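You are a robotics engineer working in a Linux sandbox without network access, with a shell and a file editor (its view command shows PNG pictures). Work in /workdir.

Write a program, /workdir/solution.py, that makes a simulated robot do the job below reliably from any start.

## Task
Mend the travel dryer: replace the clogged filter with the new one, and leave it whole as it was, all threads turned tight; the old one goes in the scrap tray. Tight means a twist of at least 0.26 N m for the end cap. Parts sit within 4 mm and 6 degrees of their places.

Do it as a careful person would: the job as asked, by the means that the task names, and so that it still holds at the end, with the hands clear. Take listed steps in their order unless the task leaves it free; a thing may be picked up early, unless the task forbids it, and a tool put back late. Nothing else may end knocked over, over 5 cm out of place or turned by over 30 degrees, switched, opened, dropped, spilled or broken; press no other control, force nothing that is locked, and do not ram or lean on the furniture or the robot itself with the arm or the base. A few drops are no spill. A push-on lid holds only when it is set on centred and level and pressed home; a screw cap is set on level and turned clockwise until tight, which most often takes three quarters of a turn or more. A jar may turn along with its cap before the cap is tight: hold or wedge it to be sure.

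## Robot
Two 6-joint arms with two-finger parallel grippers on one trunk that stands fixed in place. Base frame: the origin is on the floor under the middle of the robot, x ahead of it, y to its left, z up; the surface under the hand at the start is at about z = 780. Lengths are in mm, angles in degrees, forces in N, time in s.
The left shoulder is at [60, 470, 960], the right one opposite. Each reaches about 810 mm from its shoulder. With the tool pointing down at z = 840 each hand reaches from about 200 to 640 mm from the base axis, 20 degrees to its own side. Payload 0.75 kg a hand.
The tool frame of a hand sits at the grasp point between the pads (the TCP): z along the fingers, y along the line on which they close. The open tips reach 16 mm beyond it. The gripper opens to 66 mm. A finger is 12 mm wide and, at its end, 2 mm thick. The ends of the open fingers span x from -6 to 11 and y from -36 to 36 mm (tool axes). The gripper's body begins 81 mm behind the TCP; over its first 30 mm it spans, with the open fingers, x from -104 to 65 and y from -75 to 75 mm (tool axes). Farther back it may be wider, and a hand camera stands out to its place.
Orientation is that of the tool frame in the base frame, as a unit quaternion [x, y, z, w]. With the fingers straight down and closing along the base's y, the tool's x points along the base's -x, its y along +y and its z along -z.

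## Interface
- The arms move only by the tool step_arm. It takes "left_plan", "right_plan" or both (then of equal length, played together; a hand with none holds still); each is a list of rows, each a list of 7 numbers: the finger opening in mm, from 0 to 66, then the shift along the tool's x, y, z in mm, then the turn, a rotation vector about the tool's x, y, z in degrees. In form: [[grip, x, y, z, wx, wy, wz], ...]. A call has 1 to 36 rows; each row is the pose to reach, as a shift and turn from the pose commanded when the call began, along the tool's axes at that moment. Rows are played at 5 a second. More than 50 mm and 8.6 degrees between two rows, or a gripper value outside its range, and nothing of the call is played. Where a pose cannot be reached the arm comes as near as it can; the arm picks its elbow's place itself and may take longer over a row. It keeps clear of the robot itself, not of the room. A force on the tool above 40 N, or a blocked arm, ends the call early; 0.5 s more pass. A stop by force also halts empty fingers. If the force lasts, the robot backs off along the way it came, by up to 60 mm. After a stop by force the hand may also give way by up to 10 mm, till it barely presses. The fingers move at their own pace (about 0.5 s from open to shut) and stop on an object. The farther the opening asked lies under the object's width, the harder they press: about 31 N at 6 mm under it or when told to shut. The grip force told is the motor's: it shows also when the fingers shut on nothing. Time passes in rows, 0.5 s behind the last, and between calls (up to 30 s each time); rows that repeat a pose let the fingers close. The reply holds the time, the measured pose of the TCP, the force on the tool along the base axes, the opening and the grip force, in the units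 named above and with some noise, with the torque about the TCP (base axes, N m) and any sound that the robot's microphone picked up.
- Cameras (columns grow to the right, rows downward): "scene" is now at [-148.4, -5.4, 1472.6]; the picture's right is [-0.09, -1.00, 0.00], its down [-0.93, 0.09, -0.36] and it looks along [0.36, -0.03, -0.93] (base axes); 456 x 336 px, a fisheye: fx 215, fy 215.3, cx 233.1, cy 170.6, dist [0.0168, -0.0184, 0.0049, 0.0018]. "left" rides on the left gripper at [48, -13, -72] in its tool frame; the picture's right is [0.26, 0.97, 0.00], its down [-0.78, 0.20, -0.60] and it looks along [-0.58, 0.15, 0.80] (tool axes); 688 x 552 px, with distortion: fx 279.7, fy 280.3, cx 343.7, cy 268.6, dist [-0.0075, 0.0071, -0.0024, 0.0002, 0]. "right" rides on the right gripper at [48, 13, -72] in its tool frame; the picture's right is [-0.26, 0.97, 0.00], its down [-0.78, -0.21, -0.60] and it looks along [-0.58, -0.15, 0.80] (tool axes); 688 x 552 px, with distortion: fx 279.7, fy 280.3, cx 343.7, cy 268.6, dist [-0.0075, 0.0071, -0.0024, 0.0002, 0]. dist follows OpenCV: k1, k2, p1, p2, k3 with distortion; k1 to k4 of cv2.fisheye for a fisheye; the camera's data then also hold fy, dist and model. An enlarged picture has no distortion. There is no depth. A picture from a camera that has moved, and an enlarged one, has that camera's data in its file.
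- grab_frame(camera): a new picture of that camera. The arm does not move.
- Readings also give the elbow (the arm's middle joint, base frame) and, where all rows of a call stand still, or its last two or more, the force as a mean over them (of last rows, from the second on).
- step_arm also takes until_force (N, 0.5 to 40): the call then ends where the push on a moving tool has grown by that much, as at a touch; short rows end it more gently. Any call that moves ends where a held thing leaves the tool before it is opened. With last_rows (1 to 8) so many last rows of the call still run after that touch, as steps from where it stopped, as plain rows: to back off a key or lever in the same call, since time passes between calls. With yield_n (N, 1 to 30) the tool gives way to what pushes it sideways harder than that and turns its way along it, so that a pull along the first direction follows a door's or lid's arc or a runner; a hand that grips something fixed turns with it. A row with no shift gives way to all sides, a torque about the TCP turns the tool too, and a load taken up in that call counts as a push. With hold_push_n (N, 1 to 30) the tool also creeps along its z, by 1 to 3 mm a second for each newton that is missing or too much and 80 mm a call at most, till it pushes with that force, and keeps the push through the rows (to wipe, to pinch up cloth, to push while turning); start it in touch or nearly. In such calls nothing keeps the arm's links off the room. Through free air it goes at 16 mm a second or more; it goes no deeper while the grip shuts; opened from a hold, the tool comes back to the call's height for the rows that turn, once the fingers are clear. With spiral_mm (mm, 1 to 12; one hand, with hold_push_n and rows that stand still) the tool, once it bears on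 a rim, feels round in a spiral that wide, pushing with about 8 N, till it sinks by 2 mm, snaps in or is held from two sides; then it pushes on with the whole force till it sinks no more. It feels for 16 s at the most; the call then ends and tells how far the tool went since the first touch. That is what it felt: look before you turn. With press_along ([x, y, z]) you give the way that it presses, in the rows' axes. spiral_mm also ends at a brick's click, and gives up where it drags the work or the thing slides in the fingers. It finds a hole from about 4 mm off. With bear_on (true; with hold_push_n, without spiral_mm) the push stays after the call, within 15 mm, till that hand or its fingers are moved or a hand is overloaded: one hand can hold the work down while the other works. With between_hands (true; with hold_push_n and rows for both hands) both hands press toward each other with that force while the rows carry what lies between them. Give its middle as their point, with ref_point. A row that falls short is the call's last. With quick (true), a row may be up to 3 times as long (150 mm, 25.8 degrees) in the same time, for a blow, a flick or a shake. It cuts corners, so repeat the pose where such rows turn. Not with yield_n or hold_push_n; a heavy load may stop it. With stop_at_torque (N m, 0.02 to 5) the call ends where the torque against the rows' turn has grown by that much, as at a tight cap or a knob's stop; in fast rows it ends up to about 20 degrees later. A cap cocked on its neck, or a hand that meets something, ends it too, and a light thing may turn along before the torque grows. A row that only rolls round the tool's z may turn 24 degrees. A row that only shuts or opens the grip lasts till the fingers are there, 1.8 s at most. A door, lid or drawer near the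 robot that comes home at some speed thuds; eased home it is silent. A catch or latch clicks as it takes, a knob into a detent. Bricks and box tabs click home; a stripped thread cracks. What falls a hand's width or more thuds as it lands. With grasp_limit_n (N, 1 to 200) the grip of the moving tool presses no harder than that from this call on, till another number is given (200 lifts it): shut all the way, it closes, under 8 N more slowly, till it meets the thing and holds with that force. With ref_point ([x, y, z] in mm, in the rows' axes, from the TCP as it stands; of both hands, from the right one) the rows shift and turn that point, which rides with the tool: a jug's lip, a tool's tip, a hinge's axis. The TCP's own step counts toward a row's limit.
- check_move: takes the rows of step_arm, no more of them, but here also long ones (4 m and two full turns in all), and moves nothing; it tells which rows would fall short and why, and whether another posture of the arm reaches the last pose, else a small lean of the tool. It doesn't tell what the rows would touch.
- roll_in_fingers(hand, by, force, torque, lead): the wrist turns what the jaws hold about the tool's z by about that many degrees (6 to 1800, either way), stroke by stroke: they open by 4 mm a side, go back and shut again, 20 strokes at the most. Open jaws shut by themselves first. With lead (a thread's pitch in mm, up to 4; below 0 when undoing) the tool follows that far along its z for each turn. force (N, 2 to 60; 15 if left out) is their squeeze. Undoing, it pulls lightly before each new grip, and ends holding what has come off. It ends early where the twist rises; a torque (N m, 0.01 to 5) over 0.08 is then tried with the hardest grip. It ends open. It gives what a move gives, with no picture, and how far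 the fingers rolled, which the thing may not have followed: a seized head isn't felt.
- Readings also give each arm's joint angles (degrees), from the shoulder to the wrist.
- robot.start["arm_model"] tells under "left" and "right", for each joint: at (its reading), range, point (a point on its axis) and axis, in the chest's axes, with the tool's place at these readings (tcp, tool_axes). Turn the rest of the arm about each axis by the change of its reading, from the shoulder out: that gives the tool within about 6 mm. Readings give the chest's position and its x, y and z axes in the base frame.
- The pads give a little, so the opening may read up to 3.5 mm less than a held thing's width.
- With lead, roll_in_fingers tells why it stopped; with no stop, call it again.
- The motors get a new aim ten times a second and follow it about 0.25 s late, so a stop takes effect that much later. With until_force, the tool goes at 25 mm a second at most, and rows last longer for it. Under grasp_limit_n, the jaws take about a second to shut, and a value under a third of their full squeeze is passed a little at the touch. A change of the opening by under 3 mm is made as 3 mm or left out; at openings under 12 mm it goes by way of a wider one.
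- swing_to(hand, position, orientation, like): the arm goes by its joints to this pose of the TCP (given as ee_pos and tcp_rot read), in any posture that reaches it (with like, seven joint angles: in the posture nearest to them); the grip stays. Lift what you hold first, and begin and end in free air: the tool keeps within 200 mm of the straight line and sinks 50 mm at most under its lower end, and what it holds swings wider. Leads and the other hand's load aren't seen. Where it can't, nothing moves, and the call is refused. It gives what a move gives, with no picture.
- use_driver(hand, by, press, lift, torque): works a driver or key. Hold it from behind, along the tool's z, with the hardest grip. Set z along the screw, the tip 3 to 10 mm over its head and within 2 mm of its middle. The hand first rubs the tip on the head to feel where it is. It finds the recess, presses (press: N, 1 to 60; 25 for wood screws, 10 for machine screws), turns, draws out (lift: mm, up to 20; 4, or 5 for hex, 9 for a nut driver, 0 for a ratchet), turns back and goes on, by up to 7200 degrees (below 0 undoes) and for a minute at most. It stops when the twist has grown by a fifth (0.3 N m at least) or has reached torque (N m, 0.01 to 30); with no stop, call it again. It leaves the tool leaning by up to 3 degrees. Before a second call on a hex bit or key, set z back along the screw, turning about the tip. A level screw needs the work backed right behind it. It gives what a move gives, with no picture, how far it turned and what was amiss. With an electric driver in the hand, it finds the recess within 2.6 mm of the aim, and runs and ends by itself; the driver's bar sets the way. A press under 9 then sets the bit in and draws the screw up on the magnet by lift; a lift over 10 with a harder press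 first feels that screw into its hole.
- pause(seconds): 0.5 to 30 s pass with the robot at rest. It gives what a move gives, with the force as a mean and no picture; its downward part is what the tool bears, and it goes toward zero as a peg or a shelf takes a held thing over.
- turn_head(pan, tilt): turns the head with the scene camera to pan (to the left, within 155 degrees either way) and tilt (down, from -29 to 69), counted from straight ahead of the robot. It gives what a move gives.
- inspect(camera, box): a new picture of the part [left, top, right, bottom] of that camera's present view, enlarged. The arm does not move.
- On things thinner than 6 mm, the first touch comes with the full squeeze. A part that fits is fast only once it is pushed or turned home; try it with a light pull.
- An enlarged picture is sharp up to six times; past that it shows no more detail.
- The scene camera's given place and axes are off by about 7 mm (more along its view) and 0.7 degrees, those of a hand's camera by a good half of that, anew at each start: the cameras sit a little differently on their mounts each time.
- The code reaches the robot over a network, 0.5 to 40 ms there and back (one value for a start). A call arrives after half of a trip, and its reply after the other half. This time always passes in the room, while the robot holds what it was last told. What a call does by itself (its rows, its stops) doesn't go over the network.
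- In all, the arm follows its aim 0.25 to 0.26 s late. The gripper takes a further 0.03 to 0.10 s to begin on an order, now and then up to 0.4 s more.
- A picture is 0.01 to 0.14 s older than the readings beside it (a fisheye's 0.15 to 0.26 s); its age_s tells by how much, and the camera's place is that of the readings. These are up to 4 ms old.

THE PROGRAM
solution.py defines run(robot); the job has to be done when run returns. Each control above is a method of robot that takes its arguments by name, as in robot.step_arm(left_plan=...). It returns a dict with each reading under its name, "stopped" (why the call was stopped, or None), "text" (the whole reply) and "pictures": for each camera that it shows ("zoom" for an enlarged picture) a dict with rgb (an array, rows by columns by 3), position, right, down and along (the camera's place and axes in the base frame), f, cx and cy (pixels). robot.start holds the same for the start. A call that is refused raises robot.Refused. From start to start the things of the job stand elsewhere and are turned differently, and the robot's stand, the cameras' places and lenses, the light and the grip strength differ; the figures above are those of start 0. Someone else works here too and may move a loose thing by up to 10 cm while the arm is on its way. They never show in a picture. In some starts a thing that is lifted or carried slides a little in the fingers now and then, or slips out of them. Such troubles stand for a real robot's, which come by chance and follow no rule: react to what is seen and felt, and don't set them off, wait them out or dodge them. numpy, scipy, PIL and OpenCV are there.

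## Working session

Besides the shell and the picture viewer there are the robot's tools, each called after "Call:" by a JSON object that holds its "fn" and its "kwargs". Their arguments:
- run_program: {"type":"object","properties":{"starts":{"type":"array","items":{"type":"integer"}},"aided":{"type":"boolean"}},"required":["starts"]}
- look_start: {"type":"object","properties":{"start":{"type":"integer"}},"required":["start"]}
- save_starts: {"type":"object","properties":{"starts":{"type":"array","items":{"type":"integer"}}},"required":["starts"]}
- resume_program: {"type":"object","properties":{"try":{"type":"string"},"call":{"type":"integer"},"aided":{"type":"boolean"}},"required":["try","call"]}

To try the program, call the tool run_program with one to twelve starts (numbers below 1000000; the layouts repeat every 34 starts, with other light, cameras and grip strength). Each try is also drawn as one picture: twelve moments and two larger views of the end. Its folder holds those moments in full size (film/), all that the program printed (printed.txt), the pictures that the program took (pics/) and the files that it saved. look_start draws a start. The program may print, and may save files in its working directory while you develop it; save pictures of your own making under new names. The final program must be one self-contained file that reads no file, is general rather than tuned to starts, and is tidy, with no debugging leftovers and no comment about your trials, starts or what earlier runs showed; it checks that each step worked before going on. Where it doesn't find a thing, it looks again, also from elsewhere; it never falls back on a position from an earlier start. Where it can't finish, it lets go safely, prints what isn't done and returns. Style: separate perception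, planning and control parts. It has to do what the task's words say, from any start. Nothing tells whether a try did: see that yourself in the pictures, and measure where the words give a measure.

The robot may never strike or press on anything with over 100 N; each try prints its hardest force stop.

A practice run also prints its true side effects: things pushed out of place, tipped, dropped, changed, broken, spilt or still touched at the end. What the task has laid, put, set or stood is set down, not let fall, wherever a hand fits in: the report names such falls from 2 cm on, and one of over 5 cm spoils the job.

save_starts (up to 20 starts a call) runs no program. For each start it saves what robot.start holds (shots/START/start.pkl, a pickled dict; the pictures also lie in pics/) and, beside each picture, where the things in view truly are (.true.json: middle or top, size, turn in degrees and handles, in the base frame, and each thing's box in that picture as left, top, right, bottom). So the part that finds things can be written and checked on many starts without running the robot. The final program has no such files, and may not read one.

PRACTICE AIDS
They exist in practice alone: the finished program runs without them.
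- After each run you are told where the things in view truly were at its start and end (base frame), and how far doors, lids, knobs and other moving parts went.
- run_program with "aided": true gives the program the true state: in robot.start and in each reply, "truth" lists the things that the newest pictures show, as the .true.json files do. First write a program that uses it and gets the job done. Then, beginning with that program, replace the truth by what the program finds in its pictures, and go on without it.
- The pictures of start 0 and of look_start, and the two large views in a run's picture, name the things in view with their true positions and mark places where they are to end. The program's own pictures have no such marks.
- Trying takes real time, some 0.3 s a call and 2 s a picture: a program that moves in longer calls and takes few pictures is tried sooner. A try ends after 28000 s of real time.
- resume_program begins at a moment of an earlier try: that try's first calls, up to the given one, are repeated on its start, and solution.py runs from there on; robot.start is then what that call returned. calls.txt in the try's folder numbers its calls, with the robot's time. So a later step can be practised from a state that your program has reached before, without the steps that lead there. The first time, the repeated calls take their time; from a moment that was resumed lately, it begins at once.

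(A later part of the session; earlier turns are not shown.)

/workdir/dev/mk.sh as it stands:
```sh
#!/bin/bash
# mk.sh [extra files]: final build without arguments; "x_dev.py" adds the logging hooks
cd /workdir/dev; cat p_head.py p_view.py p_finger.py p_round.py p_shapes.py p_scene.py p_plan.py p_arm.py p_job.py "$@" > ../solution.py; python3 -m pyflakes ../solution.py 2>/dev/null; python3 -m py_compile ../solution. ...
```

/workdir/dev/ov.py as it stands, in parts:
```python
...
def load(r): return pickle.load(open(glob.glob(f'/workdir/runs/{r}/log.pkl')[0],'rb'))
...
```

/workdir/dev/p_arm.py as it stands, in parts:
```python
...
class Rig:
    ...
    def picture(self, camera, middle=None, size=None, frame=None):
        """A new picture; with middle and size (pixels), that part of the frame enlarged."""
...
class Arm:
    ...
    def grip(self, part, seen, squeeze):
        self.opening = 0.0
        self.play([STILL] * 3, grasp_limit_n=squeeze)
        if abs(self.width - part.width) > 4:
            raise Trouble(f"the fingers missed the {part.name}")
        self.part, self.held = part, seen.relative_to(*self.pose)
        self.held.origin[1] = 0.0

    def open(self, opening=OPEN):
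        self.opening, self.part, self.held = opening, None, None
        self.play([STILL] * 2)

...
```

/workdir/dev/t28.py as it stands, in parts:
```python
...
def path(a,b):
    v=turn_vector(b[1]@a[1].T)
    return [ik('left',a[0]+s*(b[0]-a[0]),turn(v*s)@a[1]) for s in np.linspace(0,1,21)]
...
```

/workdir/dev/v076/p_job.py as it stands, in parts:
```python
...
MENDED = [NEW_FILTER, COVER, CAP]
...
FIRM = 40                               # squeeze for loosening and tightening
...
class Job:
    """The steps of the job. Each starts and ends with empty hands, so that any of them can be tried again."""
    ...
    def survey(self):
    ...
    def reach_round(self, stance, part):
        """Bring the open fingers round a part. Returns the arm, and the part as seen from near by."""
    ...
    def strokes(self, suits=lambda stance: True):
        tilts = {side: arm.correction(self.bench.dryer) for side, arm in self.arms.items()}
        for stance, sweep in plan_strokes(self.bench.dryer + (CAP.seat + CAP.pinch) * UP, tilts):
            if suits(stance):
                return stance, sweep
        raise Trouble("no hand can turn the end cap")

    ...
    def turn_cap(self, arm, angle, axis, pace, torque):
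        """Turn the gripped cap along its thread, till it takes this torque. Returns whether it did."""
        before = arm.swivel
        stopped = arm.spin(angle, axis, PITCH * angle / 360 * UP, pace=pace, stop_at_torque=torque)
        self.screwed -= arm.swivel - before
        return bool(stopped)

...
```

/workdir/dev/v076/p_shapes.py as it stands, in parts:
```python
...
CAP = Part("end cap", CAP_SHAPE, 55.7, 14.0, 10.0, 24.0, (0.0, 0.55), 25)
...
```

Call:
{"fn": "run_program", "kwargs": {"starts": [1076,1077,1078,1079,1080,1081,1082,1083,1084,1085,1086,1087], "aided": false}}

```text
start 1076: the program ran to its end; ended at 528 s after 369 calls; force stops 0; side effects: none; picture: runs/076_start1076/film.png
truly, at the start (base frame, mm): dryer stand middle [317.0, -78.0, 838.0], turned -51.0 degrees; cordless travel dryer middle [330.0, -94.0, 872.0], turned -51.0 degrees; new filter middle [311.0, 130.0, 799.0], turned -70.0 degrees; mesh cover middle [292.0, -47.0, 932.0], turned -51.0 degrees; end cap middle [292.0, -47.0, 952.0], turned -51.0 degrees; scrap tray top [329.0, -290.0, 784.0], turned -95.0 degrees; filter board middle [311.0, 130.0, 784.0], turned -70.0 degrees; scrap tray middle [329.0, -290.0, 793.0], turned -95.0 degrees; dryer leaflet middle [640.0, -98.0, 913.0], turned -101.0 degrees
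truly, at the end (base frame, mm): dryer stand middle [317.0, -78.0, 838.0], turned -51.0 degrees; cordless travel dryer middle [329.0, -94.0, 872.0], turned -51.0 degrees; new filter middle [291.0, -48.0, 931.0], turned -84.0 degrees; mesh cover middle [290.0, -47.0, 932.0], turned -73.0 degrees; end cap middle [292.0, -47.0, 952.0], turned -50.0 degrees; clogged filter middle [329.0, -288.0, 795.0], turned -76.0 degrees; scrap tray top [329.0, -290.0, 784.0], turned -95.0 degrees; scrap tray middle [329.0, -290.0, 793.0], turned -95.0 degrees; filter board middle [311.0, 130.0, 784.0], turned -70.0 degrees; hairbrush middle [563.0, 386.0, 796.0], turned 9.0 degrees; hair clump middle [635.0, 398.0, 816.0]; tail comb middle [245.0, -670.0, 759.0], turned -82.0 degrees; hairbrush middle [574.0, 240.0, 796.0], turned 1.0 degrees
The dryer is mended.

start 1077: the program ran to its end; ended at 515 s after 375 calls; force stops 0; side effects: none; picture: runs/076_start1077/film.png
truly, at the start (base frame, mm): dryer stand middle [337.0, -6.0, 838.0], turned -115.0 degrees; cordless travel dryer middle [328.0, -25.0, 872.0], turned -115.0 degrees; new filter middle [349.0, 181.0, 799.0], turned -92.0 degrees; mesh cover middle [353.0, 30.0, 932.0], turned -115.0 degrees; end cap middle [353.0, 30.0, 952.0], turned -115.0 degrees; scrap tray top [297.0, -257.0, 784.0], turned -92.0 degrees; filter board middle [349.0, 181.0, 784.0], turned -92.0 degrees; scrap tray middle [297.0, -257.0, 793.0], turned -92.0 degrees; dryer leaflet middle [620.0, -60.0, 913.0], turned -104.0 degrees; hairbrush middle [574.0, 290.0, 796.0], turned 1.0 degrees; hair clump middle [646.0, 292.0, 814.0]
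truly, at the end (base frame, mm): dryer stand middle [337.0, -6.0, 838.0], turned -115.0 degrees; cordless travel dryer middle [328.0, -25.0, 872.0], turned -115.0 degrees; new filter middle [354.0, 30.0, 931.0], turned -104.0 degrees; mesh cover middle [354.0, 30.0, 932.0], turned -117.0 degrees; end cap middle [354.0, 30.0, 952.0], turned -116.0 degrees; clogged filter middle [298.0, -259.0, 795.0], turned -160.0 degrees; scrap tray top [297.0, -257.0, 784.0], turned -92.0 degrees; scrap tray middle [297.0, -257.0, 793.0], turned -92.0 degrees; filter board middle [349.0, 181.0, 784.0], turned -92.0 degrees; tail comb middle [245.0, -620.0, 759.0], turned -82.0 degrees; hairbrush middle [563.0, 436.0, 796.0], turned 9.0 degrees; hair clump middle [635.0, 448.0, 816.0]; hairbrush middle [574.0, 290.0, 796.0], turned 1.0 degrees; hair clump middle [646.0, 292.0, 814.0]
The dryer is mended.

start 1078: the program ran to its end; ended at 655 s after 445 calls; force stops 0; side effects: none; picture: runs/076_start1078/film.png
truly, at the start (base frame, mm): dryer stand middle [424.0, 57.0, 838.0], turned -147.0 degrees; cordless travel dryer middle [406.0, 46.0, 872.0], turned -147.0 degrees; new filter middle [422.0, 268.0, 799.0], turned -86.0 degrees; mesh cover middle [457.0, 79.0, 932.0], turned -147.0 degrees; end cap middle [457.0, 79.0, 952.0], turned -147.0 degrees; scrap tray top [410.0, -131.0, 784.0], turned -102.0 degrees; filter board middle [422.0, 268.0, 784.0], turned -86.0 degrees; scrap tray middle [410.0, -131.0, 793.0], turned -102.0 degrees
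truly, at the end (base frame, mm): dryer stand middle [424.0, 57.0, 838.0], turned -147.0 degrees; cordless travel dryer middle [406.0, 46.0, 872.0], turned -147.0 degrees; new filter middle [456.0, 79.0, 931.0], turned -95.0 degrees; mesh cover middle [456.0, 78.0, 932.0], turned -147.0 degrees; end cap middle [457.0, 79.0, 952.0], turned -134.0 degrees; clogged filter middle [413.0, -128.0, 795.0], turned 173.0 degrees; scrap tray top [409.0, -131.0, 784.0], turned -102.0 degrees; filter board middle [422.0, 268.0, 784.0], turned -86.0 degrees; tail comb middle [345.0, -520.0, 759.0], turned -82.0 degrees; scrap tray middle [409.0, -131.0, 793.0], turned -102.0 degrees
truly, parts that move: sideboard top drawer slides from 0 (shut) to 400 (open) mm: 0 at the start, 0 to 0 on the way, 0 at the end; sideboard middle drawer slides from 0 (shut) to 400 (open) mm: 0 at the start, 0 to 0 on the way, 0 at the end; sideboard right door turns from 0 (shut) to 88 (open) degrees: 0 at the start, 0 to 0 on the way, 0 at the end
Trouble: the end cap isn't where it was.
The dryer is mended.

start 1079: the program ran to its end; ended at 564 s after 404 calls; force stops 0; side effects: none; picture: runs/076_start1079/film.png
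truly, at the start (base frame, mm): dryer stand middle [346.0, -47.0, 838.0], turned -88.0 degrees; cordless travel dryer middle [347.0, -68.0, 872.0], turned -88.0 degrees; new filter middle [327.0, 139.0, 799.0], turned -94.0 degrees; mesh cover middle [344.0, -7.0, 932.0], turned -88.0 degrees; end cap middle [344.0, -7.0, 952.0], turned -88.0 degrees; scrap tray top [313.0, -282.0, 784.0], turned -105.0 degrees; filter board middle [327.0, 139.0, 784.0], turned -94.0 degrees; scrap tray middle [313.0, -282.0, 793.0], turned -105.0 degrees; dryer leaflet middle [661.0, -70.0, 913.0], turned -99.0 degrees
truly, at the end (base frame, mm): dryer stand middle [346.0, -47.0, 838.0], turned -88.0 degrees; cordless travel dryer middle [347.0, -68.0, 872.0], turned -88.0 degrees; new filter middle [345.0, -9.0, 931.0], turned -127.0 degrees; mesh cover middle [345.0, -7.0, 932.0], turned -95.0 degrees; end cap middle [345.0, -8.0, 952.0], turned -88.0 degrees; clogged filter middle [315.0, -283.0, 795.0], turned -139.0 degrees; scrap tray top [313.0, -282.0, 784.0], turned -105.0 degrees; scrap tray middle [313.0, -282.0, 793.0], turned -105.0 degrees; filter board middle [327.0, 139.0, 784.0], turned -94.0 degrees; hairbrush middle [563.0, 386.0, 796.0], turned 9.0 degrees; tail comb middle [245.0, -670.0, 759.0], turned -82.0 degrees; hair clump middle [635.0, 398.0, 816.0]; hairbrush middle [574.0, 240.0, 796.0], turned 1.0 degrees
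The dryer is mended.

start 1080: the program ran to its end; ended at 560 s after 394 calls; force stops 0; side effects: none; picture: runs/076_start1080/film.png
truly, at the start (base frame, mm): dryer stand middle [329.0, -35.0, 838.0], turned -100.0 degrees; cordless travel dryer middle [326.0, -56.0, 872.0], turned -100.0 degrees; new filter middle [312.0, 176.0, 799.0], turned -60.0 degrees; mesh cover middle [336.0, 4.0, 932.0], turned -100.0 degrees; end cap middle [336.0, 4.0, 952.0], turned -100.0 degrees; scrap tray top [321.0, -248.0, 784.0], turned -94.0 degrees; filter board middle [312.0, 176.0, 784.0], turned -60.0 degrees; scrap tray middle [321.0, -248.0, 793.0], turned -94.0 degrees; dryer leaflet middle [671.0, -76.0, 913.0], turned -72.0 degrees
truly, at the end (base frame, mm): dryer stand middle [329.0, -36.0, 838.0], turned -100.0 degrees; cordless travel dryer middle [325.0, -55.0, 872.0], turned -101.0 degrees; new filter middle [337.0, 3.0, 931.0], turned -49.0 degrees; mesh cover middle [337.0, 2.0, 932.0], turned -97.0 degrees; end cap middle [337.0, 4.0, 952.0], turned 170.0 degrees; clogged filter middle [321.0, -251.0, 795.0], turned -75.0 degrees; scrap tray top [321.0, -248.0, 784.0], turned -94.0 degrees; scrap tray middle [321.0, -248.0, 793.0], turned -94.0 degrees; filter board middle [312.0, 176.0, 784.0], turned -60.0 degrees; tail comb middle [245.0, -620.0, 759.0], turned -82.0 degrees; hairbrush middle [563.0, 436.0, 796.0], turned 9.0 degrees; hair clump middle [635.0, 448.0, 816.0]; hairbrush middle [574.0, 290.0, 796.0], turned 1.0 degrees; hair clump middle [646.0, 292.0, 814.0]
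truly, parts that move: sideboard top drawer slides from 0 (shut) to 400 (open) mm: 0 at the start, 0 to 0 on the way, 0 at the end
Trouble: the end cap isn't where it was.
The dryer is mended.

start 1081: the program ran to its end; ended at 526 s after 373 calls; force stops 0; side effects: none; picture: runs/076_start1081/film.png
truly, at the start (base frame, mm): dryer stand middle [386.0, 166.0, 838.0], turned -81.0 degrees; cordless travel dryer middle [389.0, 146.0, 872.0], turned -81.0 degrees; new filter middle [387.0, 335.0, 799.0], turned -102.0 degrees; mesh cover middle [380.0, 205.0, 932.0], turned -81.0 degrees; end cap middle [380.0, 205.0, 952.0], turned -81.0 degrees; scrap tray top [354.0, -66.0, 784.0], turned -95.0 degrees; filter board middle [387.0, 335.0, 784.0], turned -102.0 degrees; tail comb middle [295.0, -470.0, 759.0], turned -82.0 degrees
truly, at the end (base frame, mm): dryer stand middle [386.0, 166.0, 838.0], turned -81.0 degrees; cordless travel dryer middle [389.0, 145.0, 872.0], turned -82.0 degrees; mesh cover middle [382.0, 204.0, 932.0], turned -103.0 degrees; end cap middle [381.0, 205.0, 952.0], turned -87.0 degrees; clogged filter middle [352.0, -69.0, 795.0], turned -93.0 degrees; scrap tray top [354.0, -66.0, 784.0], turned -95.0 degrees; filter board middle [387.0, 335.0, 784.0], turned -102.0 degrees; tail comb middle [295.0, -470.0, 759.0], turned -82.0 degrees; scrap tray middle [354.0, -66.0, 793.0], turned -95.0 degrees
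truly, parts that move: sideboard top drawer slides from 0 (shut) to 400 (open) mm: 0 at the start, 0 to 0 on the way, 0 at the end; sideboard right door turns from 0 (shut) to 88 (open) degrees: 0 at the start, 0 to 0 on the way, 0 at the end
The dryer is mended.

start 1082: the program ran to its end; ended at 519 s after 370 calls; force stops 0; side effects: none; picture: runs/076_start1082/film.png
truly, at the start (base frame, mm): dryer stand middle [293.0, 76.0, 838.0], turned -88.0 degrees; cordless travel dryer middle [294.0, 55.0, 872.0], turned -88.0 degrees; new filter middle [292.0, 281.0, 799.0], turned -83.0 degrees; mesh cover middle [292.0, 116.0, 932.0], turned -88.0 degrees; end cap middle [292.0, 116.0, 952.0], turned -88.0 degrees; scrap tray top [313.0, -133.0, 784.0], turned -68.0 degrees; filter board middle [292.0, 281.0, 784.0], turned -83.0 degrees; tail comb middle [245.0, -520.0, 759.0], turned -82.0 degrees
truly, at the end (base frame, mm): dryer stand middle [293.0, 76.0, 838.0], turned -88.0 degrees; cordless travel dryer middle [294.0, 55.0, 872.0], turned -88.0 degrees; new filter middle [292.0, 115.0, 931.0], turned -104.0 degrees; mesh cover middle [292.0, 115.0, 932.0], turned -99.0 degrees; end cap middle [292.0, 116.0, 952.0], turned -89.0 degrees; clogged filter middle [311.0, -139.0, 795.0], turned -76.0 degrees; scrap tray top [313.0, -133.0, 784.0], turned -68.0 degrees; filter board middle [292.0, 281.0, 784.0], turned -83.0 degrees; tail comb middle [245.0, -520.0, 759.0], turned -82.0 degrees; scrap tray middle [313.0, -133.0, 793.0], turned -68.0 degrees; hairbrush middle [574.0, 390.0, 796.0], turned 1.0 degrees; hairbrush middle [563.0, 536.0, 796.0], turned 9.0 degrees; hair clump middle [646.0, 392.0, 814.0]; sideboard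 top drawer middle [392.0, 502.0, 640.0], slid to 0.0 (shut 0.0, open 400.0); hair clump middle [635.0, 548.0, 816.0]
truly, parts that move: sideboard top drawer slides from 0 (shut) to 400 (open) mm: 0 at the start, 0 to 0 on the way, 0 at the end
The dryer is mended.

start 1083: the program ran to its end; ended at 551 s after 390 calls; force stops 0; side effects: none; picture: runs/076_start1083/film.png
truly, at the start (base frame, mm): dryer stand middle [338.0, 107.0, 838.0], turned -49.0 degrees; cordless travel dryer middle [352.0, 92.0, 872.0], turned -49.0 degrees; new filter middle [328.0, 283.0, 799.0], turned -70.0 degrees; mesh cover middle [312.0, 138.0, 932.0], turned -49.0 degrees; end cap middle [312.0, 138.0, 952.0], turned -49.0 degrees; scrap tray top [298.0, -115.0, 784.0], turned -72.0 degrees; filter board middle [328.0, 283.0, 784.0], turned -70.0 degrees; tail comb middle [245.0, -520.0, 759.0], turned -82.0 degrees
truly, at the end (base frame, mm): dryer stand middle [338.0, 107.0, 838.0], turned -49.0 degrees; cordless travel dryer middle [352.0, 91.0, 872.0], turned -50.0 degrees; mesh cover middle [313.0, 136.0, 932.0], turned -50.0 degrees; end cap middle [313.0, 137.0, 952.0], turned -49.0 degrees; clogged filter middle [296.0, -117.0, 795.0], turned -62.0 degrees; scrap tray top [298.0, -115.0, 784.0], turned -72.0 degrees; filter board middle [328.0, 283.0, 784.0], turned -70.0 degrees; tail comb middle [245.0, -520.0, 759.0], turned -82.0 degrees; scrap tray middle [298.0, -115.0, 793.0], turned -72.0 degrees; hairbrush middle [574.0, 390.0, 796.0], turned 1.0 degrees; hairbrush middle [563.0, 536.0, 796.0], turned 9.0 degrees; hair clump middle [646.0, 392.0, 814.0]; sideboard top drawer middle [392.0, 502.0, 640.0], slid to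 0.0 (shut 0.0, open 400.0); hair clump middle [635.0, 548.0, 816.0]
truly, parts that move: sideboard top drawer slides from 0 (shut) to 400 (open) mm: 0 at the start, 0 to 0 on the way, 0 at the end
Trouble: the end cap isn't where it was.
The dryer is mended.

start 1084: the program ran to its end; ended at 551 s after 390 calls; force stops 0; side effects: none; picture: runs/076_start1084/film.png
truly, at the start (base frame, mm): dryer stand middle [455.0, 70.0, 838.0], turned -55.0 degrees; cordless travel dryer middle [467.0, 53.0, 872.0], turned -55.0 degrees; new filter middle [421.0, 272.0, 799.0], turned -116.0 degrees; mesh cover middle [432.0, 102.0, 932.0], turned -55.0 degrees; end cap middle [432.0, 102.0, 952.0], turned -55.0 degrees; scrap tray top [420.0, -155.0, 784.0], turned -85.0 degrees; scrap tray middle [420.0, -155.0, 793.0], turned -85.0 degrees; filter board middle [421.0, 272.0, 784.0], turned -116.0 degrees
truly, at the end (base frame, mm): dryer stand middle [455.0, 70.0, 838.0], turned -55.0 degrees; cordless travel dryer middle [466.0, 53.0, 872.0], turned -55.0 degrees; mesh cover middle [432.0, 102.0, 932.0], turned -65.0 degrees; end cap middle [432.0, 102.0, 952.0], turned -60.0 degrees; clogged filter middle [420.0, -155.0, 795.0], turned -70.0 degrees; scrap tray top [420.0, -155.0, 784.0], turned -85.0 degrees; filter board middle [421.0, 272.0, 784.0], turned -116.0 degrees; tail comb middle [345.0, -520.0, 759.0], turned -82.0 degrees; scrap tray middle [420.0, -155.0, 793.0], turned -85.0 degrees
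truly, parts that move: sideboard top drawer slides from 0 (shut) to 400 (open) mm: 0 at the start, 0 to 0 on the way, 0 at the end; sideboard middle drawer slides from 0 (shut) to 400 (open) mm: 0 at the start, 0 to 0 on the way, 0 at the end; sideboard right door turns from 0 (shut) to 88 (open) degrees: 0 at the start, 0 to 0 on the way, 0 at the end
Trouble: the mesh cover isn't where it was.
The dryer is mended.

start 1085: the program ran to its end; ended at 614 s after 419 calls; force stops 0; side effects: none; picture: runs/076_start1085/film.png
truly, at the start (base frame, mm): dryer stand middle [439.0, 54.0, 838.0], turned -117.0 degrees; cordless travel dryer middle [430.0, 35.0, 872.0], turned -117.0 degrees; new filter middle [340.0, 222.0, 799.0], turned -89.0 degrees; mesh cover middle [457.0, 89.0, 932.0], turned -117.0 degrees; end cap middle [457.0, 89.0, 952.0], turned -117.0 degrees; scrap tray top [351.0, -179.0, 784.0], turned -126.0 degrees; filter board middle [340.0, 222.0, 784.0], turned -89.0 degrees; scrap tray middle [351.0, -179.0, 793.0], turned -126.0 degrees; hairbrush middle [624.0, 340.0, 796.0], turned 1.0 degrees
truly, at the end (base frame, mm): dryer stand middle [439.0, 54.0, 838.0], turned -117.0 degrees; cordless travel dryer middle [430.0, 35.0, 872.0], turned -117.0 degrees; mesh cover middle [455.0, 89.0, 932.0], turned -121.0 degrees; end cap middle [457.0, 89.0, 952.0], turned -96.0 degrees; clogged filter middle [339.0, -177.0, 795.0], turned -161.0 degrees; scrap tray top [346.0, -173.0, 784.0], turned -127.0 degrees; filter board middle [340.0, 222.0, 784.0], turned -89.0 degrees; scrap tray middle [346.0, -173.0, 793.0], turned -127.0 degrees; tail comb middle [295.0, -570.0, 759.0], turned -82.0 degrees
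truly, parts that move: sideboard top drawer slides from 0 (shut) to 400 (open) mm: 0 at the start, 0 to 0 on the way, 0 at the end; sideboard right door turns from 0 (shut) to 88 (open) degrees: 0 at the start, 0 to 0 on the way, 0 at the end
The dryer is mended.

start 1086: the program ran to its end; ended at 493 s after 360 calls; force stops 0; side effects: none; picture: runs/076_start1086/film.png
truly, at the start (base frame, mm): dryer stand middle [340.0, 108.0, 838.0], turned -57.0 degrees; cordless travel dryer middle [351.0, 90.0, 872.0], turned -57.0 degrees; new filter middle [340.0, 290.0, 799.0], turned -82.0 degrees; mesh cover middle [318.0, 141.0, 932.0], turned -57.0 degrees; end cap middle [318.0, 141.0, 952.0], turned -57.0 degrees; scrap tray top [340.0, -122.0, 784.0], turned -87.0 degrees; filter board middle [340.0, 290.0, 784.0], turned -82.0 degrees; hairbrush middle [574.0, 390.0, 796.0], turned 1.0 degrees; hair clump middle [646.0, 392.0, 814.0]; tail comb middle [245.0, -520.0, 759.0], turned -82.0 degrees; hairbrush middle [563.0, 536.0, 796.0], turned 9.0 degrees; hair clump middle [635.0, 548.0, 816.0]
truly, at the end (base frame, mm): dryer stand middle [340.0, 107.0, 838.0], turned -57.0 degrees; cordless travel dryer middle [351.0, 89.0, 872.0], turned -57.0 degrees; mesh cover middle [317.0, 139.0, 932.0], turned -57.0 degrees; end cap middle [319.0, 140.0, 952.0], turned -59.0 degrees; clogged filter middle [342.0, -125.0, 795.0], turned -71.0 degrees; scrap tray top [340.0, -122.0, 784.0], turned -87.0 degrees; filter board middle [340.0, 290.0, 784.0], turned -82.0 degrees; tail comb middle [245.0, -520.0, 759.0], turned -82.0 degrees; scrap tray middle [340.0, -122.0, 793.0], turned -87.0 degrees; hairbrush middle [574.0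, 390.0, 796.0], turned 1.0 degrees; hairbrush middle [563.0, 536.0, 796.0], turned 9.0 degrees; hair clump middle [646.0, 392.0, 814.0]; sideboard top drawer middle [392.0, 502.0, 640.0], slid to 0.0 (shut 0.0, open 400.0); hair clump middle [635.0, 548.0, 816.0]
truly, parts that move: sideboard top drawer slides from 0 (shut) to 400 (open) mm: 0 at the start, 0 to 0 on the way, 0 at the end
The dryer is mended.

start 1087: the program ran to its end; ended at 523 s after 371 calls; force stops 0; side effects: none; picture: runs/076_start1087/film.png
truly, at the start (base frame, mm): dryer stand middle [378.0, 72.0, 838.0], turned -43.0 degrees; cordless travel dryer middle [393.0, 58.0, 872.0], turned -43.0 degrees; new filter middle [284.0, 274.0, 799.0], turned -96.0 degrees; mesh cover middle [349.0, 100.0, 932.0], turned -43.0 degrees; end cap middle [349.0, 100.0, 952.0], turned -43.0 degrees; scrap tray top [332.0, -118.0, 784.0], turned -90.0 degrees; filter board middle [284.0, 274.0, 784.0], turned -96.0 degrees; scrap tray middle [332.0, -118.0, 793.0], turned -90.0 degrees; hairbrush middle [574.0, 390.0, 796.0], turned 1.0 degrees; hair clump middle [646.0, 392.0, 814.0]
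truly, at the end (base frame, mm): dryer stand middle [378.0, 72.0, 838.0], turned -43.0 degrees; cordless travel dryer middle [393.0, 57.0, 872.0], turned -44.0 degrees; mesh cover middle [349.0, 101.0, 932.0], turned -29.0 degrees; end cap middle [349.0, 99.0, 952.0], turned -50.0 degrees; clogged filter middle [336.0, -119.0, 795.0], turned -53.0 degrees; scrap tray top [332.0, -118.0, 784.0], turned -90.0 degrees; filter board middle [284.0, 274.0, 784.0], turned -96.0 degrees; tail comb middle [245.0, -520.0, 759.0], turned -82.0 degrees; scrap tray middle [332.0, -118.0, 793.0], turned -90.0 degrees; hairbrush middle [574.0, 390.0, 796.0], turned 1.0 degrees; hairbrush middle [563.0, 536.0, 796.0], turned 9.0 degrees; hair clump middle [646.0, 392.0, 814.0]; sideboard top drawer middle [392.0, 502.0, 640.0], slid to 0.0 (shut 0.0, open 400.0); hair clump middle [635.0, 548.0, 816.0]
truly, parts that move: sideboard top drawer slides from 0 (shut) to 400 (open) mm: 0 at the start, 0 to 0 on the way, 0 at the end
Trouble: the end cap doesn't come to stand.
The dryer is mended.
```

```bash
cd /workdir; ls runs/076_start1081 runs/076_start1081/film; ls runs/076_start1081/pics | wc -l; ls runs/076_start1081/pics | sed -n '1,6p;$p'; tail -22 runs/076_start1080/calls.txt | tr '\n' ';'
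```

```text
runs/076_start1081:
calls.txt
film
film.png
pics
printed.txt
solution.py

runs/076_start1081/film:
00_0s.png
01_18s.png
02_48s.png
03_78s.png
04_107s.png
05_135s.png
06_170s.png
07_216s.png
08_267s.png
09_351s.png
10_442s.png
11_526s.png
132
000_left.json
000_left.png
000_right.json
000_right.png
000_scene.json
000_scene.png
412_zoom.png
373 524.8 s step_arm;374 526.0 s step_arm;375 529.9 s step_arm;376 529.9 s inspect;377 531.6 s step_arm;378 535.5 s step_arm;379 536.6 s step_arm;380 537.6 s step_arm;381 537.6 s inspect;382 539.1 s step_arm;383 540.0 s step_arm;384 541.0 s step_arm;385 541.9 s step_arm;386 543.0 s step_arm;387 544.6 s step_arm;388 545.7 s step_arm;389 546.9 s step_arm;390 547.8 s step_arm;391 547.8 s inspect;392 555.8 s step_arm;393 558.9 s step_arm;394 559.8 s step_arm;
```

View /workdir/runs/076_start1087/film.png

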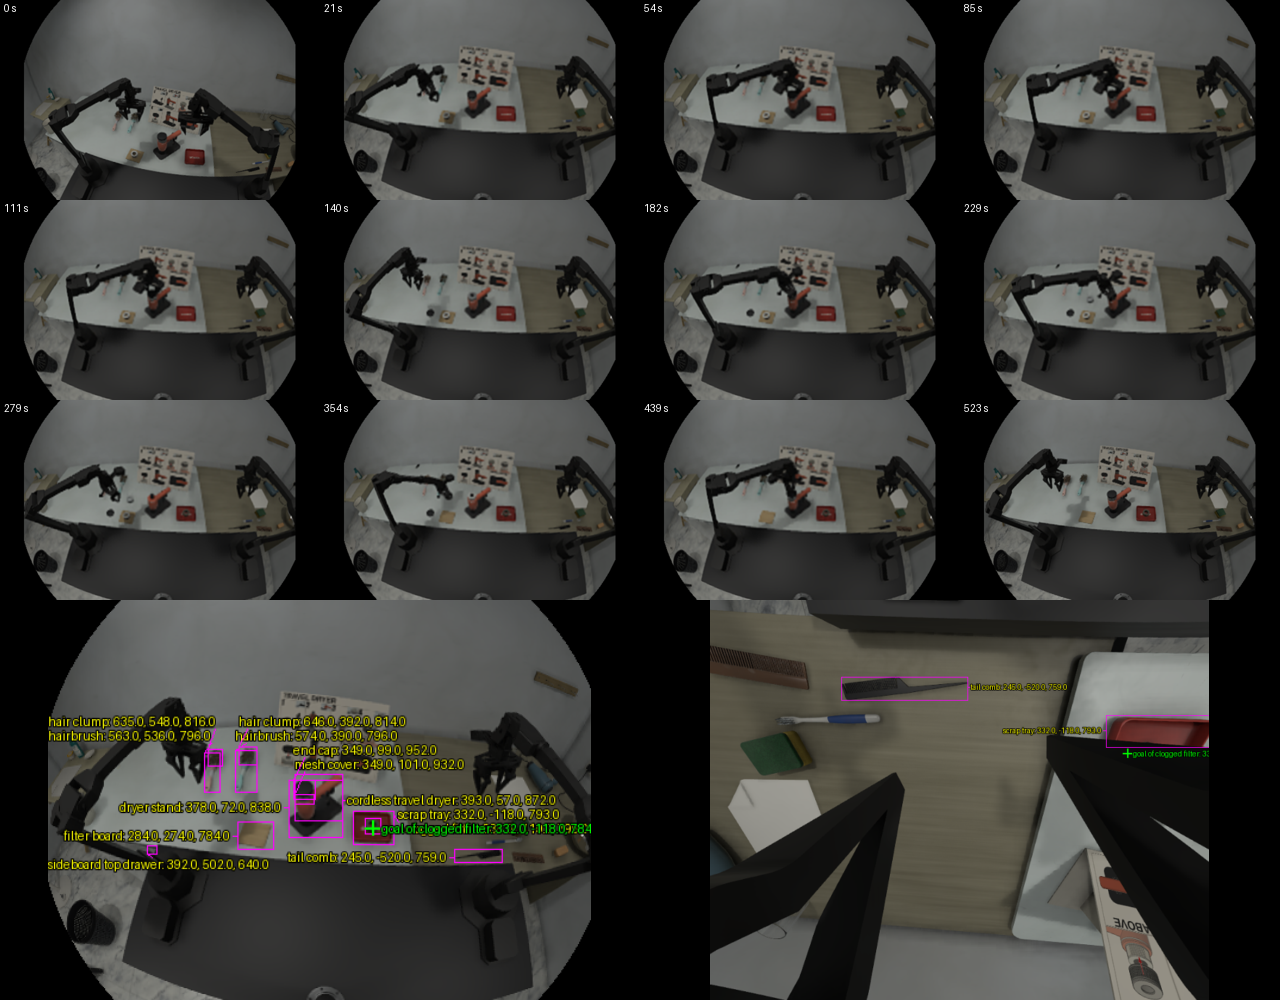

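```bash
cd /workdir; cat > dev/t36.py <<'EOF'
import glob,json,cv2,numpy as np,os
def pics(n):
    out=[]
    for f in sorted(glob.glob(f'/workdir/runs/076_start{n}/pics/*.png'))[3:]:
        j=json.load(open(f[:-4]+'.json'));pos=next(v for k,v in j.items() if k.startswith('pos'))
        out.append((f,'H' if pos[2]>1350 else 'w' if 'zoom' not in f else 'z',pos))
    return out
def tile(f,t,w=228):
    im=cv2.imread(f);im=(255*(im/255)**(1/1.3)).astype(np.uint8);im=cv2.resize(im,(w,int(w*.8)),interpolation=cv2.INTER_AREA)
    cv2.putText(im,t,(3,14),0,.45,(0,255,255),1,cv2.LINE_AA);return im
rows=[[],[],[]]
for n in (1081,1083,1084,1085,1086,1087):
    P=pics(n);s=''.join(p[1] for p in P);tray=s.index('w',8);k=s.index('HHHH',tray)+4
    for r,d in zip(rows,(4,7,8)): r.append(tile(P[k+d][0],f'{n} +{d}'))
cv2.imwrite('/tmp/v.png',np.vstack([np.hstack(r) for r in rows]))
rows=[]
for n in (1078,1080,1083,1084,1087):
    P=pics(n);s=''.join(p[1] for p in P);tray=s.index('w',8);after=s.index('HHHH',tray)
    ks=[i for i in range(6,len(s)) if s[i:i+4]=='HHHH' and s[i-1]!='H' and i!=after];k=ks[0];print(n,s,k)
    rows.append(np.hstack([tile(P[i][0],f'{n} {os.path.basename(P[i][0])[:3]}',270) for i in (k-3,k-2,k-1,k+2,k+4)]))
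cv2.imwrite('/tmp/w.png',np.vstack(rows))
EOF
python3 dev/t36.py
```

```text
1078 HHHHwwzzzzzzzzzzzzzzHHzzzzzzzzzzzzzwzHHHHzzzzzzzzzzzzzzzzzzzHHHHzzzzzzzzzzzzzzzzzzz 60
1080 HHHHwwzzzzzzzHHzzzzzzzzzzzzzwzHHHHzzzzzzzzzzzzzzzzzzzHHHHzzzzzzzzzzzzzz 53
1083 HHHHwwzzzzzzzzHHzzzzzzzzzzzzwzHHHHzzzzzzzzzzzzzzzzzzHHHHzzzzzzzzzzzzzz 52
1084 HHHHwwzzzzzzzHHzzzzzzzzzzzzwzHHHHzzzzzzzzzzzHHHHzzzzzzzzzzzzzzzzzzzzzz 44
1087 HHHHwwzzzzzzzzHHzzHHHHzzzzzzzzzzwzHHHHzzzzzzzzzzzzzzzzzzzzzzzzzzzzz 18
```

View /tmp/v.png

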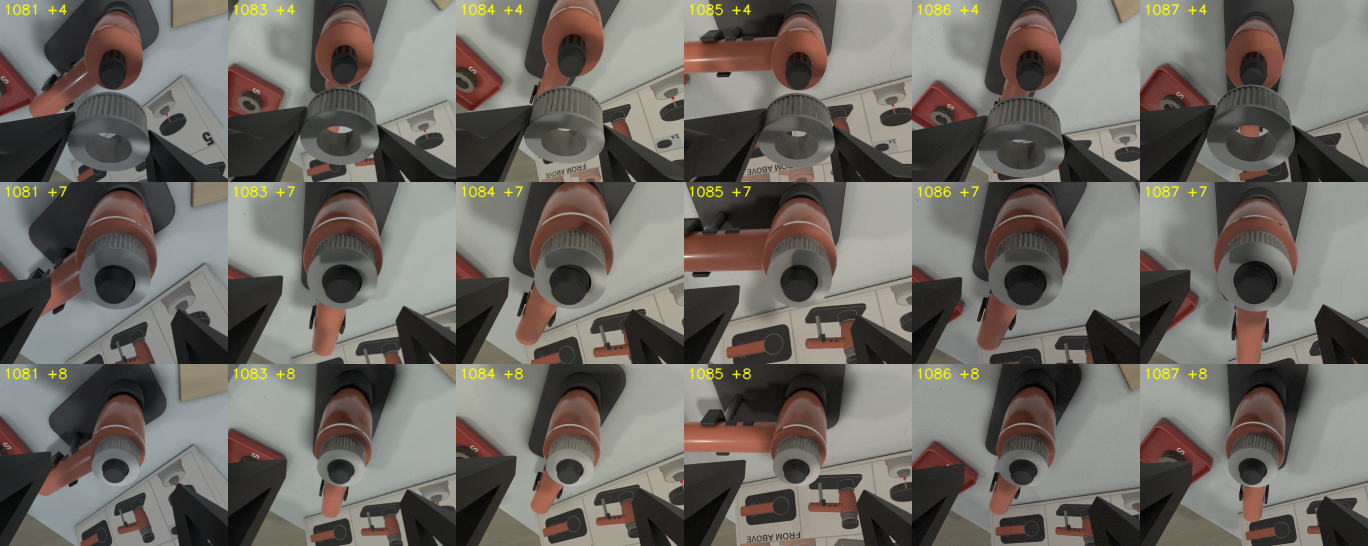

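View /tmp/w.png

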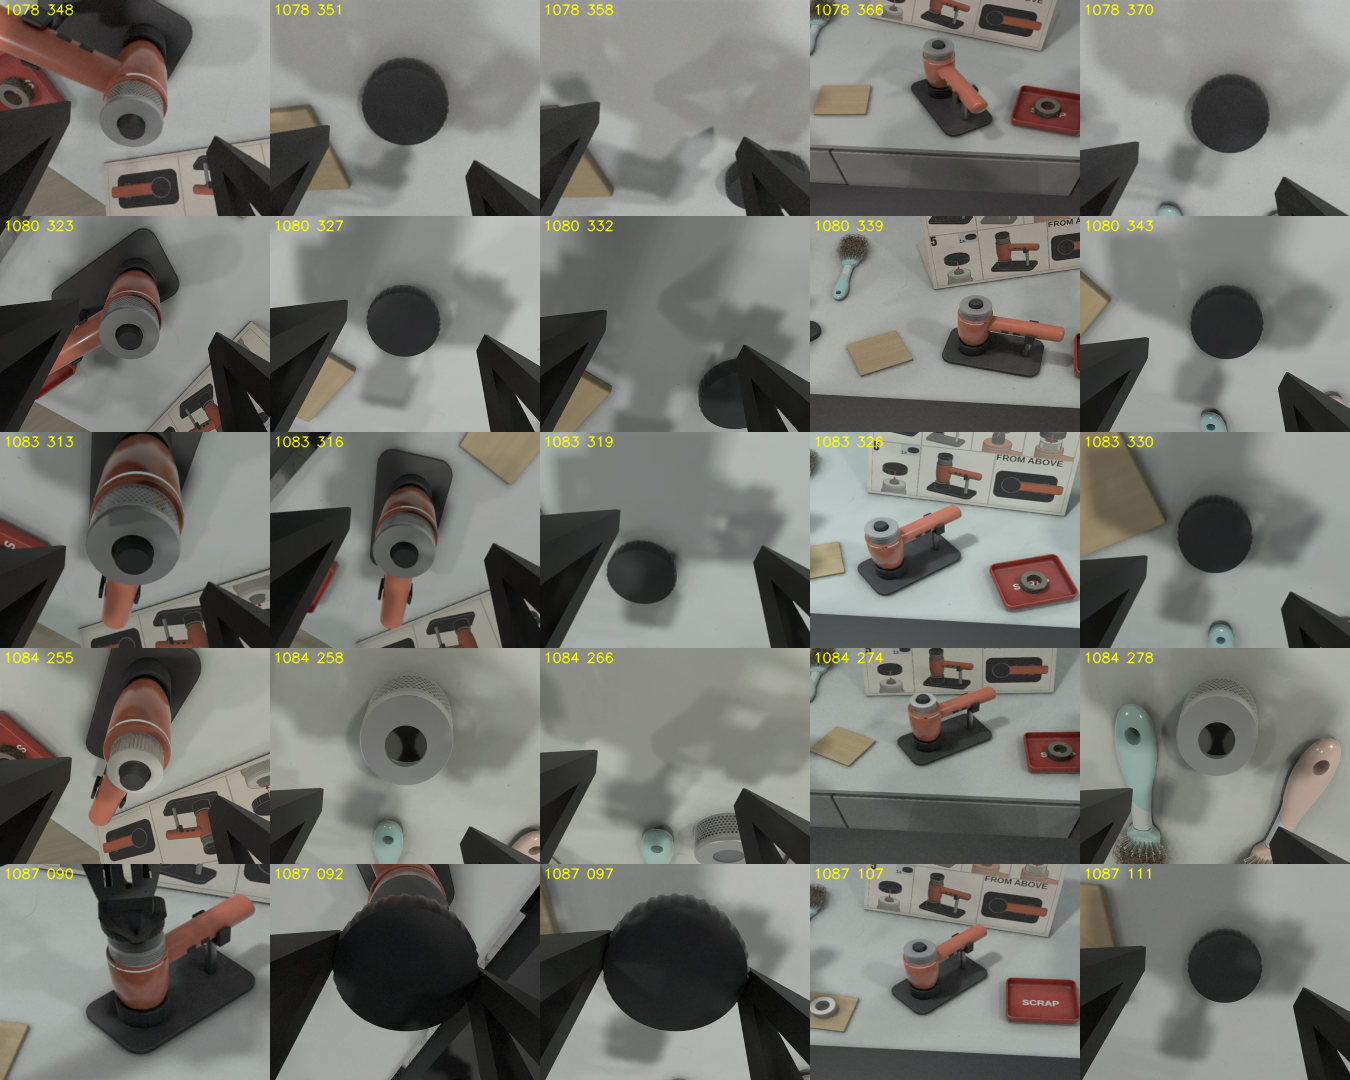

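```bash
cd /workdir/dev; sed -n 88,99p ../runs/076_start1087/calls.txt | tr '\n' ';'; cat > y21.py <<'EOF'
def _run(robot):
    job = Job(robot); b = job.bench
    b.fitted = list(MENDED); b.lost = {}
    job.survey()
    stance, sweep = job.strokes()
    arm, cap = job.reach_round(stance, CAP)
    arm.grip(CAP, cap, FIRM)
    def rel():
        arm.rig.picture(arm.side)
        return (_T['end cap']['yaw'] - _T['cordless travel dryer']['yaw'] + 180) % 360 - 180
    out = [(round(arm.twist, 2), rel())]
    for _ in range(10):
        job.turn_cap(arm, 1.0, stance.upright, 9, 2.0)
        out.append((round(arm.twist, 2), rel()))
    print('undoing (torque, cap yaw on dryer):', out)
EOF
./mk.sh x_dev.py y21.py
```

```text
88 141.8 s inspect;89 141.9 s inspect;90 147.4 s step_arm;91 148.3 s step_arm;92 148.4 s inspect;93 151.7 s step_arm;94 154.4 s step_arm;95 155.3 s step_arm;96 155.4 s inspect;97 164.0 s step_arm;98 164.9 s step_arm;99 165.8 s step_arm;
```

Call:
{"fn": "resume_program", "kwargs": {"try": "076_start1080", "call": 394, "aided": true}}

```text
start 1080: the program ran to its end; ended at 597 s after 44 calls; force stops 0; side effects: td cap is still touched; picture: runs/077_start1080/film.png
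truly, at the start (base frame, mm): dryer stand middle [329.0, -35.0, 838.0], turned -100.0 degrees; cordless travel dryer middle [326.0, -56.0, 872.0], turned -100.0 degrees; new filter middle [312.0, 176.0, 799.0], turned -60.0 degrees; mesh cover middle [336.0, 4.0, 932.0], turned -100.0 degrees; end cap middle [336.0, 4.0, 952.0], turned -100.0 degrees; scrap tray top [321.0, -248.0, 784.0], turned -94.0 degrees; filter board middle [312.0, 176.0, 784.0], turned -60.0 degrees; scrap tray middle [321.0, -248.0, 793.0], turned -94.0 degrees; dryer leaflet middle [671.0, -76.0, 913.0], turned -72.0 degrees
truly, at the end (base frame, mm): dryer stand middle [329.0, -36.0, 838.0], turned -100.0 degrees; cordless travel dryer middle [326.0, -56.0, 872.0], turned -100.0 degrees; mesh cover middle [336.0, 2.0, 932.0], turned -96.0 degrees; end cap middle [336.0, 4.0, 952.0], turned 178.0 degrees; clogged filter middle [321.0, -251.0, 795.0], turned -75.0 degrees; scrap tray top [321.0, -248.0, 784.0], turned -94.0 degrees; filter board middle [312.0, 176.0, 784.0], turned -60.0 degrees; scrap tray middle [321.0, -248.0, 793.0], turned -94.0 degrees; dryer leaflet middle [671.0, -76.0, 913.0], turned -72.0 degrees; tail comb middle [245.0, -620.0, 759.0], turned -82.0 degrees; hairbrush middle [574.0, 290.0, 796.0], turned 1.0 degrees
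truly, parts that move: sideboard top drawer slides from 0 (shut) to 400 (open) mm: 0 at the start, 0 to 0 on the way, 0 at the end; sideboard right door turns from 0 (shut) to 88 (open) degrees: 0 at the start, 0 to 0 on the way, 0 at the end
undoing (torque, cap yaw on dryer): [(0.01, -90.0), (0.01, -90.0), (-0.11, -90.0), (-0.27, -90.0), (-0.39, -89.0), (-0.52, -89.0), (-0.51, -90.0), (-0.48, -87.0), (-0.28, -86.0), (-0.14, -85.0), (-0.11, -82.0)]
```

Call:
{"fn": "resume_program", "kwargs": {"try": "076_start1085", "call": 419, "aided": true}}

```text
start 1085: the program ran to its end; ended at 660 s after 46 calls; force stops 0; side effects: td cap is still touched; picture: runs/078_start1085/film.png
truly, at the start (base frame, mm): dryer stand middle [439.0, 54.0, 838.0], turned -117.0 degrees; cordless travel dryer middle [430.0, 35.0, 872.0], turned -117.0 degrees; new filter middle [340.0, 222.0, 799.0], turned -89.0 degrees; mesh cover middle [457.0, 89.0, 932.0], turned -117.0 degrees; end cap middle [457.0, 89.0, 952.0], turned -117.0 degrees; scrap tray top [351.0, -179.0, 784.0], turned -126.0 degrees; filter board middle [340.0, 222.0, 784.0], turned -89.0 degrees; scrap tray middle [351.0, -179.0, 793.0], turned -126.0 degrees; hairbrush middle [624.0, 340.0, 796.0], turned 1.0 degrees
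truly, at the end (base frame, mm): dryer stand middle [439.0, 53.0, 838.0], turned -117.0 degrees; cordless travel dryer middle [430.0, 35.0, 872.0], turned -116.0 degrees; mesh cover middle [455.0, 89.0, 932.0], turned -120.0 degrees; end cap middle [456.0, 90.0, 952.0], turned -92.0 degrees; clogged filter middle [339.0, -177.0, 795.0], turned -161.0 degrees; scrap tray top [346.0, -173.0, 784.0], turned -127.0 degrees; filter board middle [340.0, 222.0, 784.0], turned -89.0 degrees; dryer leaflet middle [687.0, 29.0, 913.0], turned -101.0 degrees; scrap tray middle [346.0, -173.0, 793.0], turned -127.0 degrees; hairbrush middle [624.0, 340.0, 796.0], turned 1.0 degrees; tail comb middle [295.0, -570.0, 759.0], turned -82.0 degrees; hair clump middle [696.0, 342.0, 814.0]
truly, parts that move: sideboard top drawer slides from 0 (shut) to 400 (open) mm: 0 at the start, 0 to 0 on the way, 0 at the end; sideboard middle drawer slides from 0 (shut) to 400 (open) mm: 0 at the start, 0 to 0 on the way, 0 at the end; sideboard right door turns from 0 (shut) to 88 (open) degrees: 0 at the start, 0 to 0 on the way, 0 at the end
undoing (torque, cap yaw on dryer): [(-0.02, 21.0), (-0.06, 21.0), (-0.2, 21.0), (-0.33, 21.0), (-0.45, 21.0), (-0.59, 21.0), (-0.55, 22.0), (-0.49, 24.0), (-0.35, 26.0), (-0.38, 24.0), (-0.4, 24.0)]
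```

```bash
cd /workdir; cat > solution.py <<'EOF'
def run(robot):
    s = robot.start
    print(s["left_ee_pos"], s["left_grip_width"], s["left_grip_force"], s["stopped"], [l for l in s["text"].split("\n") if "heard" in l])
EOF
```

```text
(no output)
```

Call:
{"fn": "resume_program", "kwargs": {"try": "076_start1087", "call": 97, "aided": true}}

```text
start 1087: the program ran to its end; ended at 164 s after 0 calls; force stops 0; side effects: none; picture: runs/079_start1087/film.png
truly, at the start (base frame, mm): dryer stand middle [378.0, 72.0, 838.0], turned -43.0 degrees; cordless travel dryer middle [393.0, 58.0, 872.0], turned -43.0 degrees; new filter middle [284.0, 274.0, 799.0], turned -96.0 degrees; mesh cover middle [349.0, 100.0, 932.0], turned -43.0 degrees; end cap middle [349.0, 100.0, 952.0], turned -43.0 degrees; scrap tray top [332.0, -118.0, 784.0], turned -90.0 degrees; filter board middle [284.0, 274.0, 784.0], turned -96.0 degrees; scrap tray middle [332.0, -118.0, 793.0], turned -90.0 degrees; hairbrush middle [574.0, 390.0, 796.0], turned 1.0 degrees; hair clump middle [646.0, 392.0, 814.0]
truly, at the end (base frame, mm): dryer stand middle [378.0, 72.0, 838.0], turned -43.0 degrees; cordless travel dryer middle [393.0, 58.0, 872.0], turned -43.0 degrees; new filter middle [284.0, 274.0, 799.0], turned -96.0 degrees; mesh cover middle [348.0, 98.0, 932.0], turned -43.0 degrees; end cap middle [303.0, 405.0, 788.0], turned -6.0 degrees; scrap tray top [332.0, -118.0, 784.0], turned -90.0 degrees; filter board middle [284.0, 274.0, 784.0], turned -96.0 degrees; scrap tray middle [332.0, -118.0, 793.0], turned -90.0 degrees; tail comb middle [245.0, -520.0, 759.0], turned -82.0 degrees; dryer leaflet middle [674.0, 44.0, 913.0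], turned -101.0 degrees; hairbrush middle [574.0, 390.0, 796.0], turned 1.0 degrees; hair clump middle [646.0, 392.0, 814.0]
[345.3, 109.0, 976.2] 65.9 0.1 None []
```

```bash
cd /workdir; cp dev/final_076.py solution.py; md5sum solution.py runs/076_start1076/solution.py runs/076_start1087/solution.py; python3 -m py_compile solution.py && echo compiles; tail -4 solution.py
```

```text
1ac6f6bcaf8b6be4ac6dc76831566ba1  solution.py
1ac6f6bcaf8b6be4ac6dc76831566ba1  runs/076_start1076/solution.py
1ac6f6bcaf8b6be4ac6dc76831566ba1  runs/076_start1087/solution.py
compiles


def run(robot):
    Job(robot).do()
```

```bash
cd /workdir; sed -n 66,89p runs/076_start1087/calls.txt | tr '\n' ';'
```

```text
66 119.4 s step_arm;67 120.3 s step_arm;68 121.3 s step_arm;69 122.2 s step_arm;70 123.1 s step_arm;71 124.1 s step_arm;72 125.2 s step_arm;73 125.2 s inspect;74 126.5 s step_arm;75 126.5 s inspect;76 129.2 s step_arm;77 131.9 s step_arm;78 133.8 s step_arm;79 133.9 s inspect;80 135.6 s step_arm;81 135.9 s step_arm;82 137.3 s step_arm;83 139.8 s step_arm;84 140.7 s step_arm;85 141.8 s turn_head;86 141.8 s grab_frame;87 141.8 s inspect;88 141.8 s inspect;89 141.9 s inspect;
```

```bash
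cd /workdir; cat > solution.py <<'EOF'
def run(robot):
    s = robot.start
    print(s["left_ee_pos"], s["left_grip_width"], s["left_grip_force"], s["stopped"], [l for l in s["text"].split("\n") if "heard" in l])
EOF
```

```text
(no output)
```

Call:
{"fn": "resume_program", "kwargs": {"try": "076_start1087", "call": 81, "aided": true}}

```text
start 1087: the program ran to its end; ended at 136 s after 0 calls; force stops 0; side effects: none; picture: runs/080_start1087/film.png
truly, at the start (base frame, mm): dryer stand middle [378.0, 72.0, 838.0], turned -43.0 degrees; cordless travel dryer middle [393.0, 58.0, 872.0], turned -43.0 degrees; new filter middle [284.0, 274.0, 799.0], turned -96.0 degrees; mesh cover middle [349.0, 100.0, 932.0], turned -43.0 degrees; end cap middle [349.0, 100.0, 952.0], turned -43.0 degrees; scrap tray top [332.0, -118.0, 784.0], turned -90.0 degrees; filter board middle [284.0, 274.0, 784.0], turned -96.0 degrees; scrap tray middle [332.0, -118.0, 793.0], turned -90.0 degrees; hairbrush middle [574.0, 390.0, 796.0], turned 1.0 degrees; hair clump middle [646.0, 392.0, 814.0]
truly, at the end (base frame, mm): dryer stand middle [378.0, 72.0, 838.0], turned -43.0 degrees; cordless travel dryer middle [393.0, 58.0, 872.0], turned -43.0 degrees; new filter middle [284.0, 274.0, 799.0], turned -96.0 degrees; mesh cover middle [348.0, 98.0, 932.0], turned -43.0 degrees; end cap middle [303.0, 405.0, 788.0], turned -6.0 degrees; scrap tray top [332.0, -118.0, 784.0], turned -90.0 degrees; filter board middle [284.0, 274.0, 784.0], turned -96.0 degrees; sideboard top drawer middle [392.0, 502.0, 640.0], slid to 0.0 (shut 0.0, open 400.0); hairbrush middle [574.0, 390.0, 796.0], turned 1.0 degrees; hairbrush middle [563.0, 536.0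, 796.0], turned 9.0 degrees; tail comb middle [245.0, -520.0, 759.0], turned -82.0 degrees; hair clump middle [646.0, 392.0, 814.0]; hair clump middle [635.0, 548.0, 816.0]; scrap tray middle [332.0, -118.0, 793.0], turned -90.0 degrees
truly, parts that move: sideboard top drawer slides from 0 (shut) to 400 (open) mm: 0 at the start, 0 to 0 on the way, 0 at the end
[299.6, 394.7, 817.6] 0.0 2.4 stopped in row 1 (left hand): the held thing left the tool; the commanded pose is now the measured one []
```

```bash
cd /workdir; cp dev/final_076.py solution.py; md5sum solution.py runs/076_start1087/solution.py; python3 -m py_compile solution.py && echo compiles; wc -l solution.py
```

```text
1ac6f6bcaf8b6be4ac6dc76831566ba1  solution.py
1ac6f6bcaf8b6be4ac6dc76831566ba1  runs/076_start1087/solution.py
compiles
1869 solution.py
```

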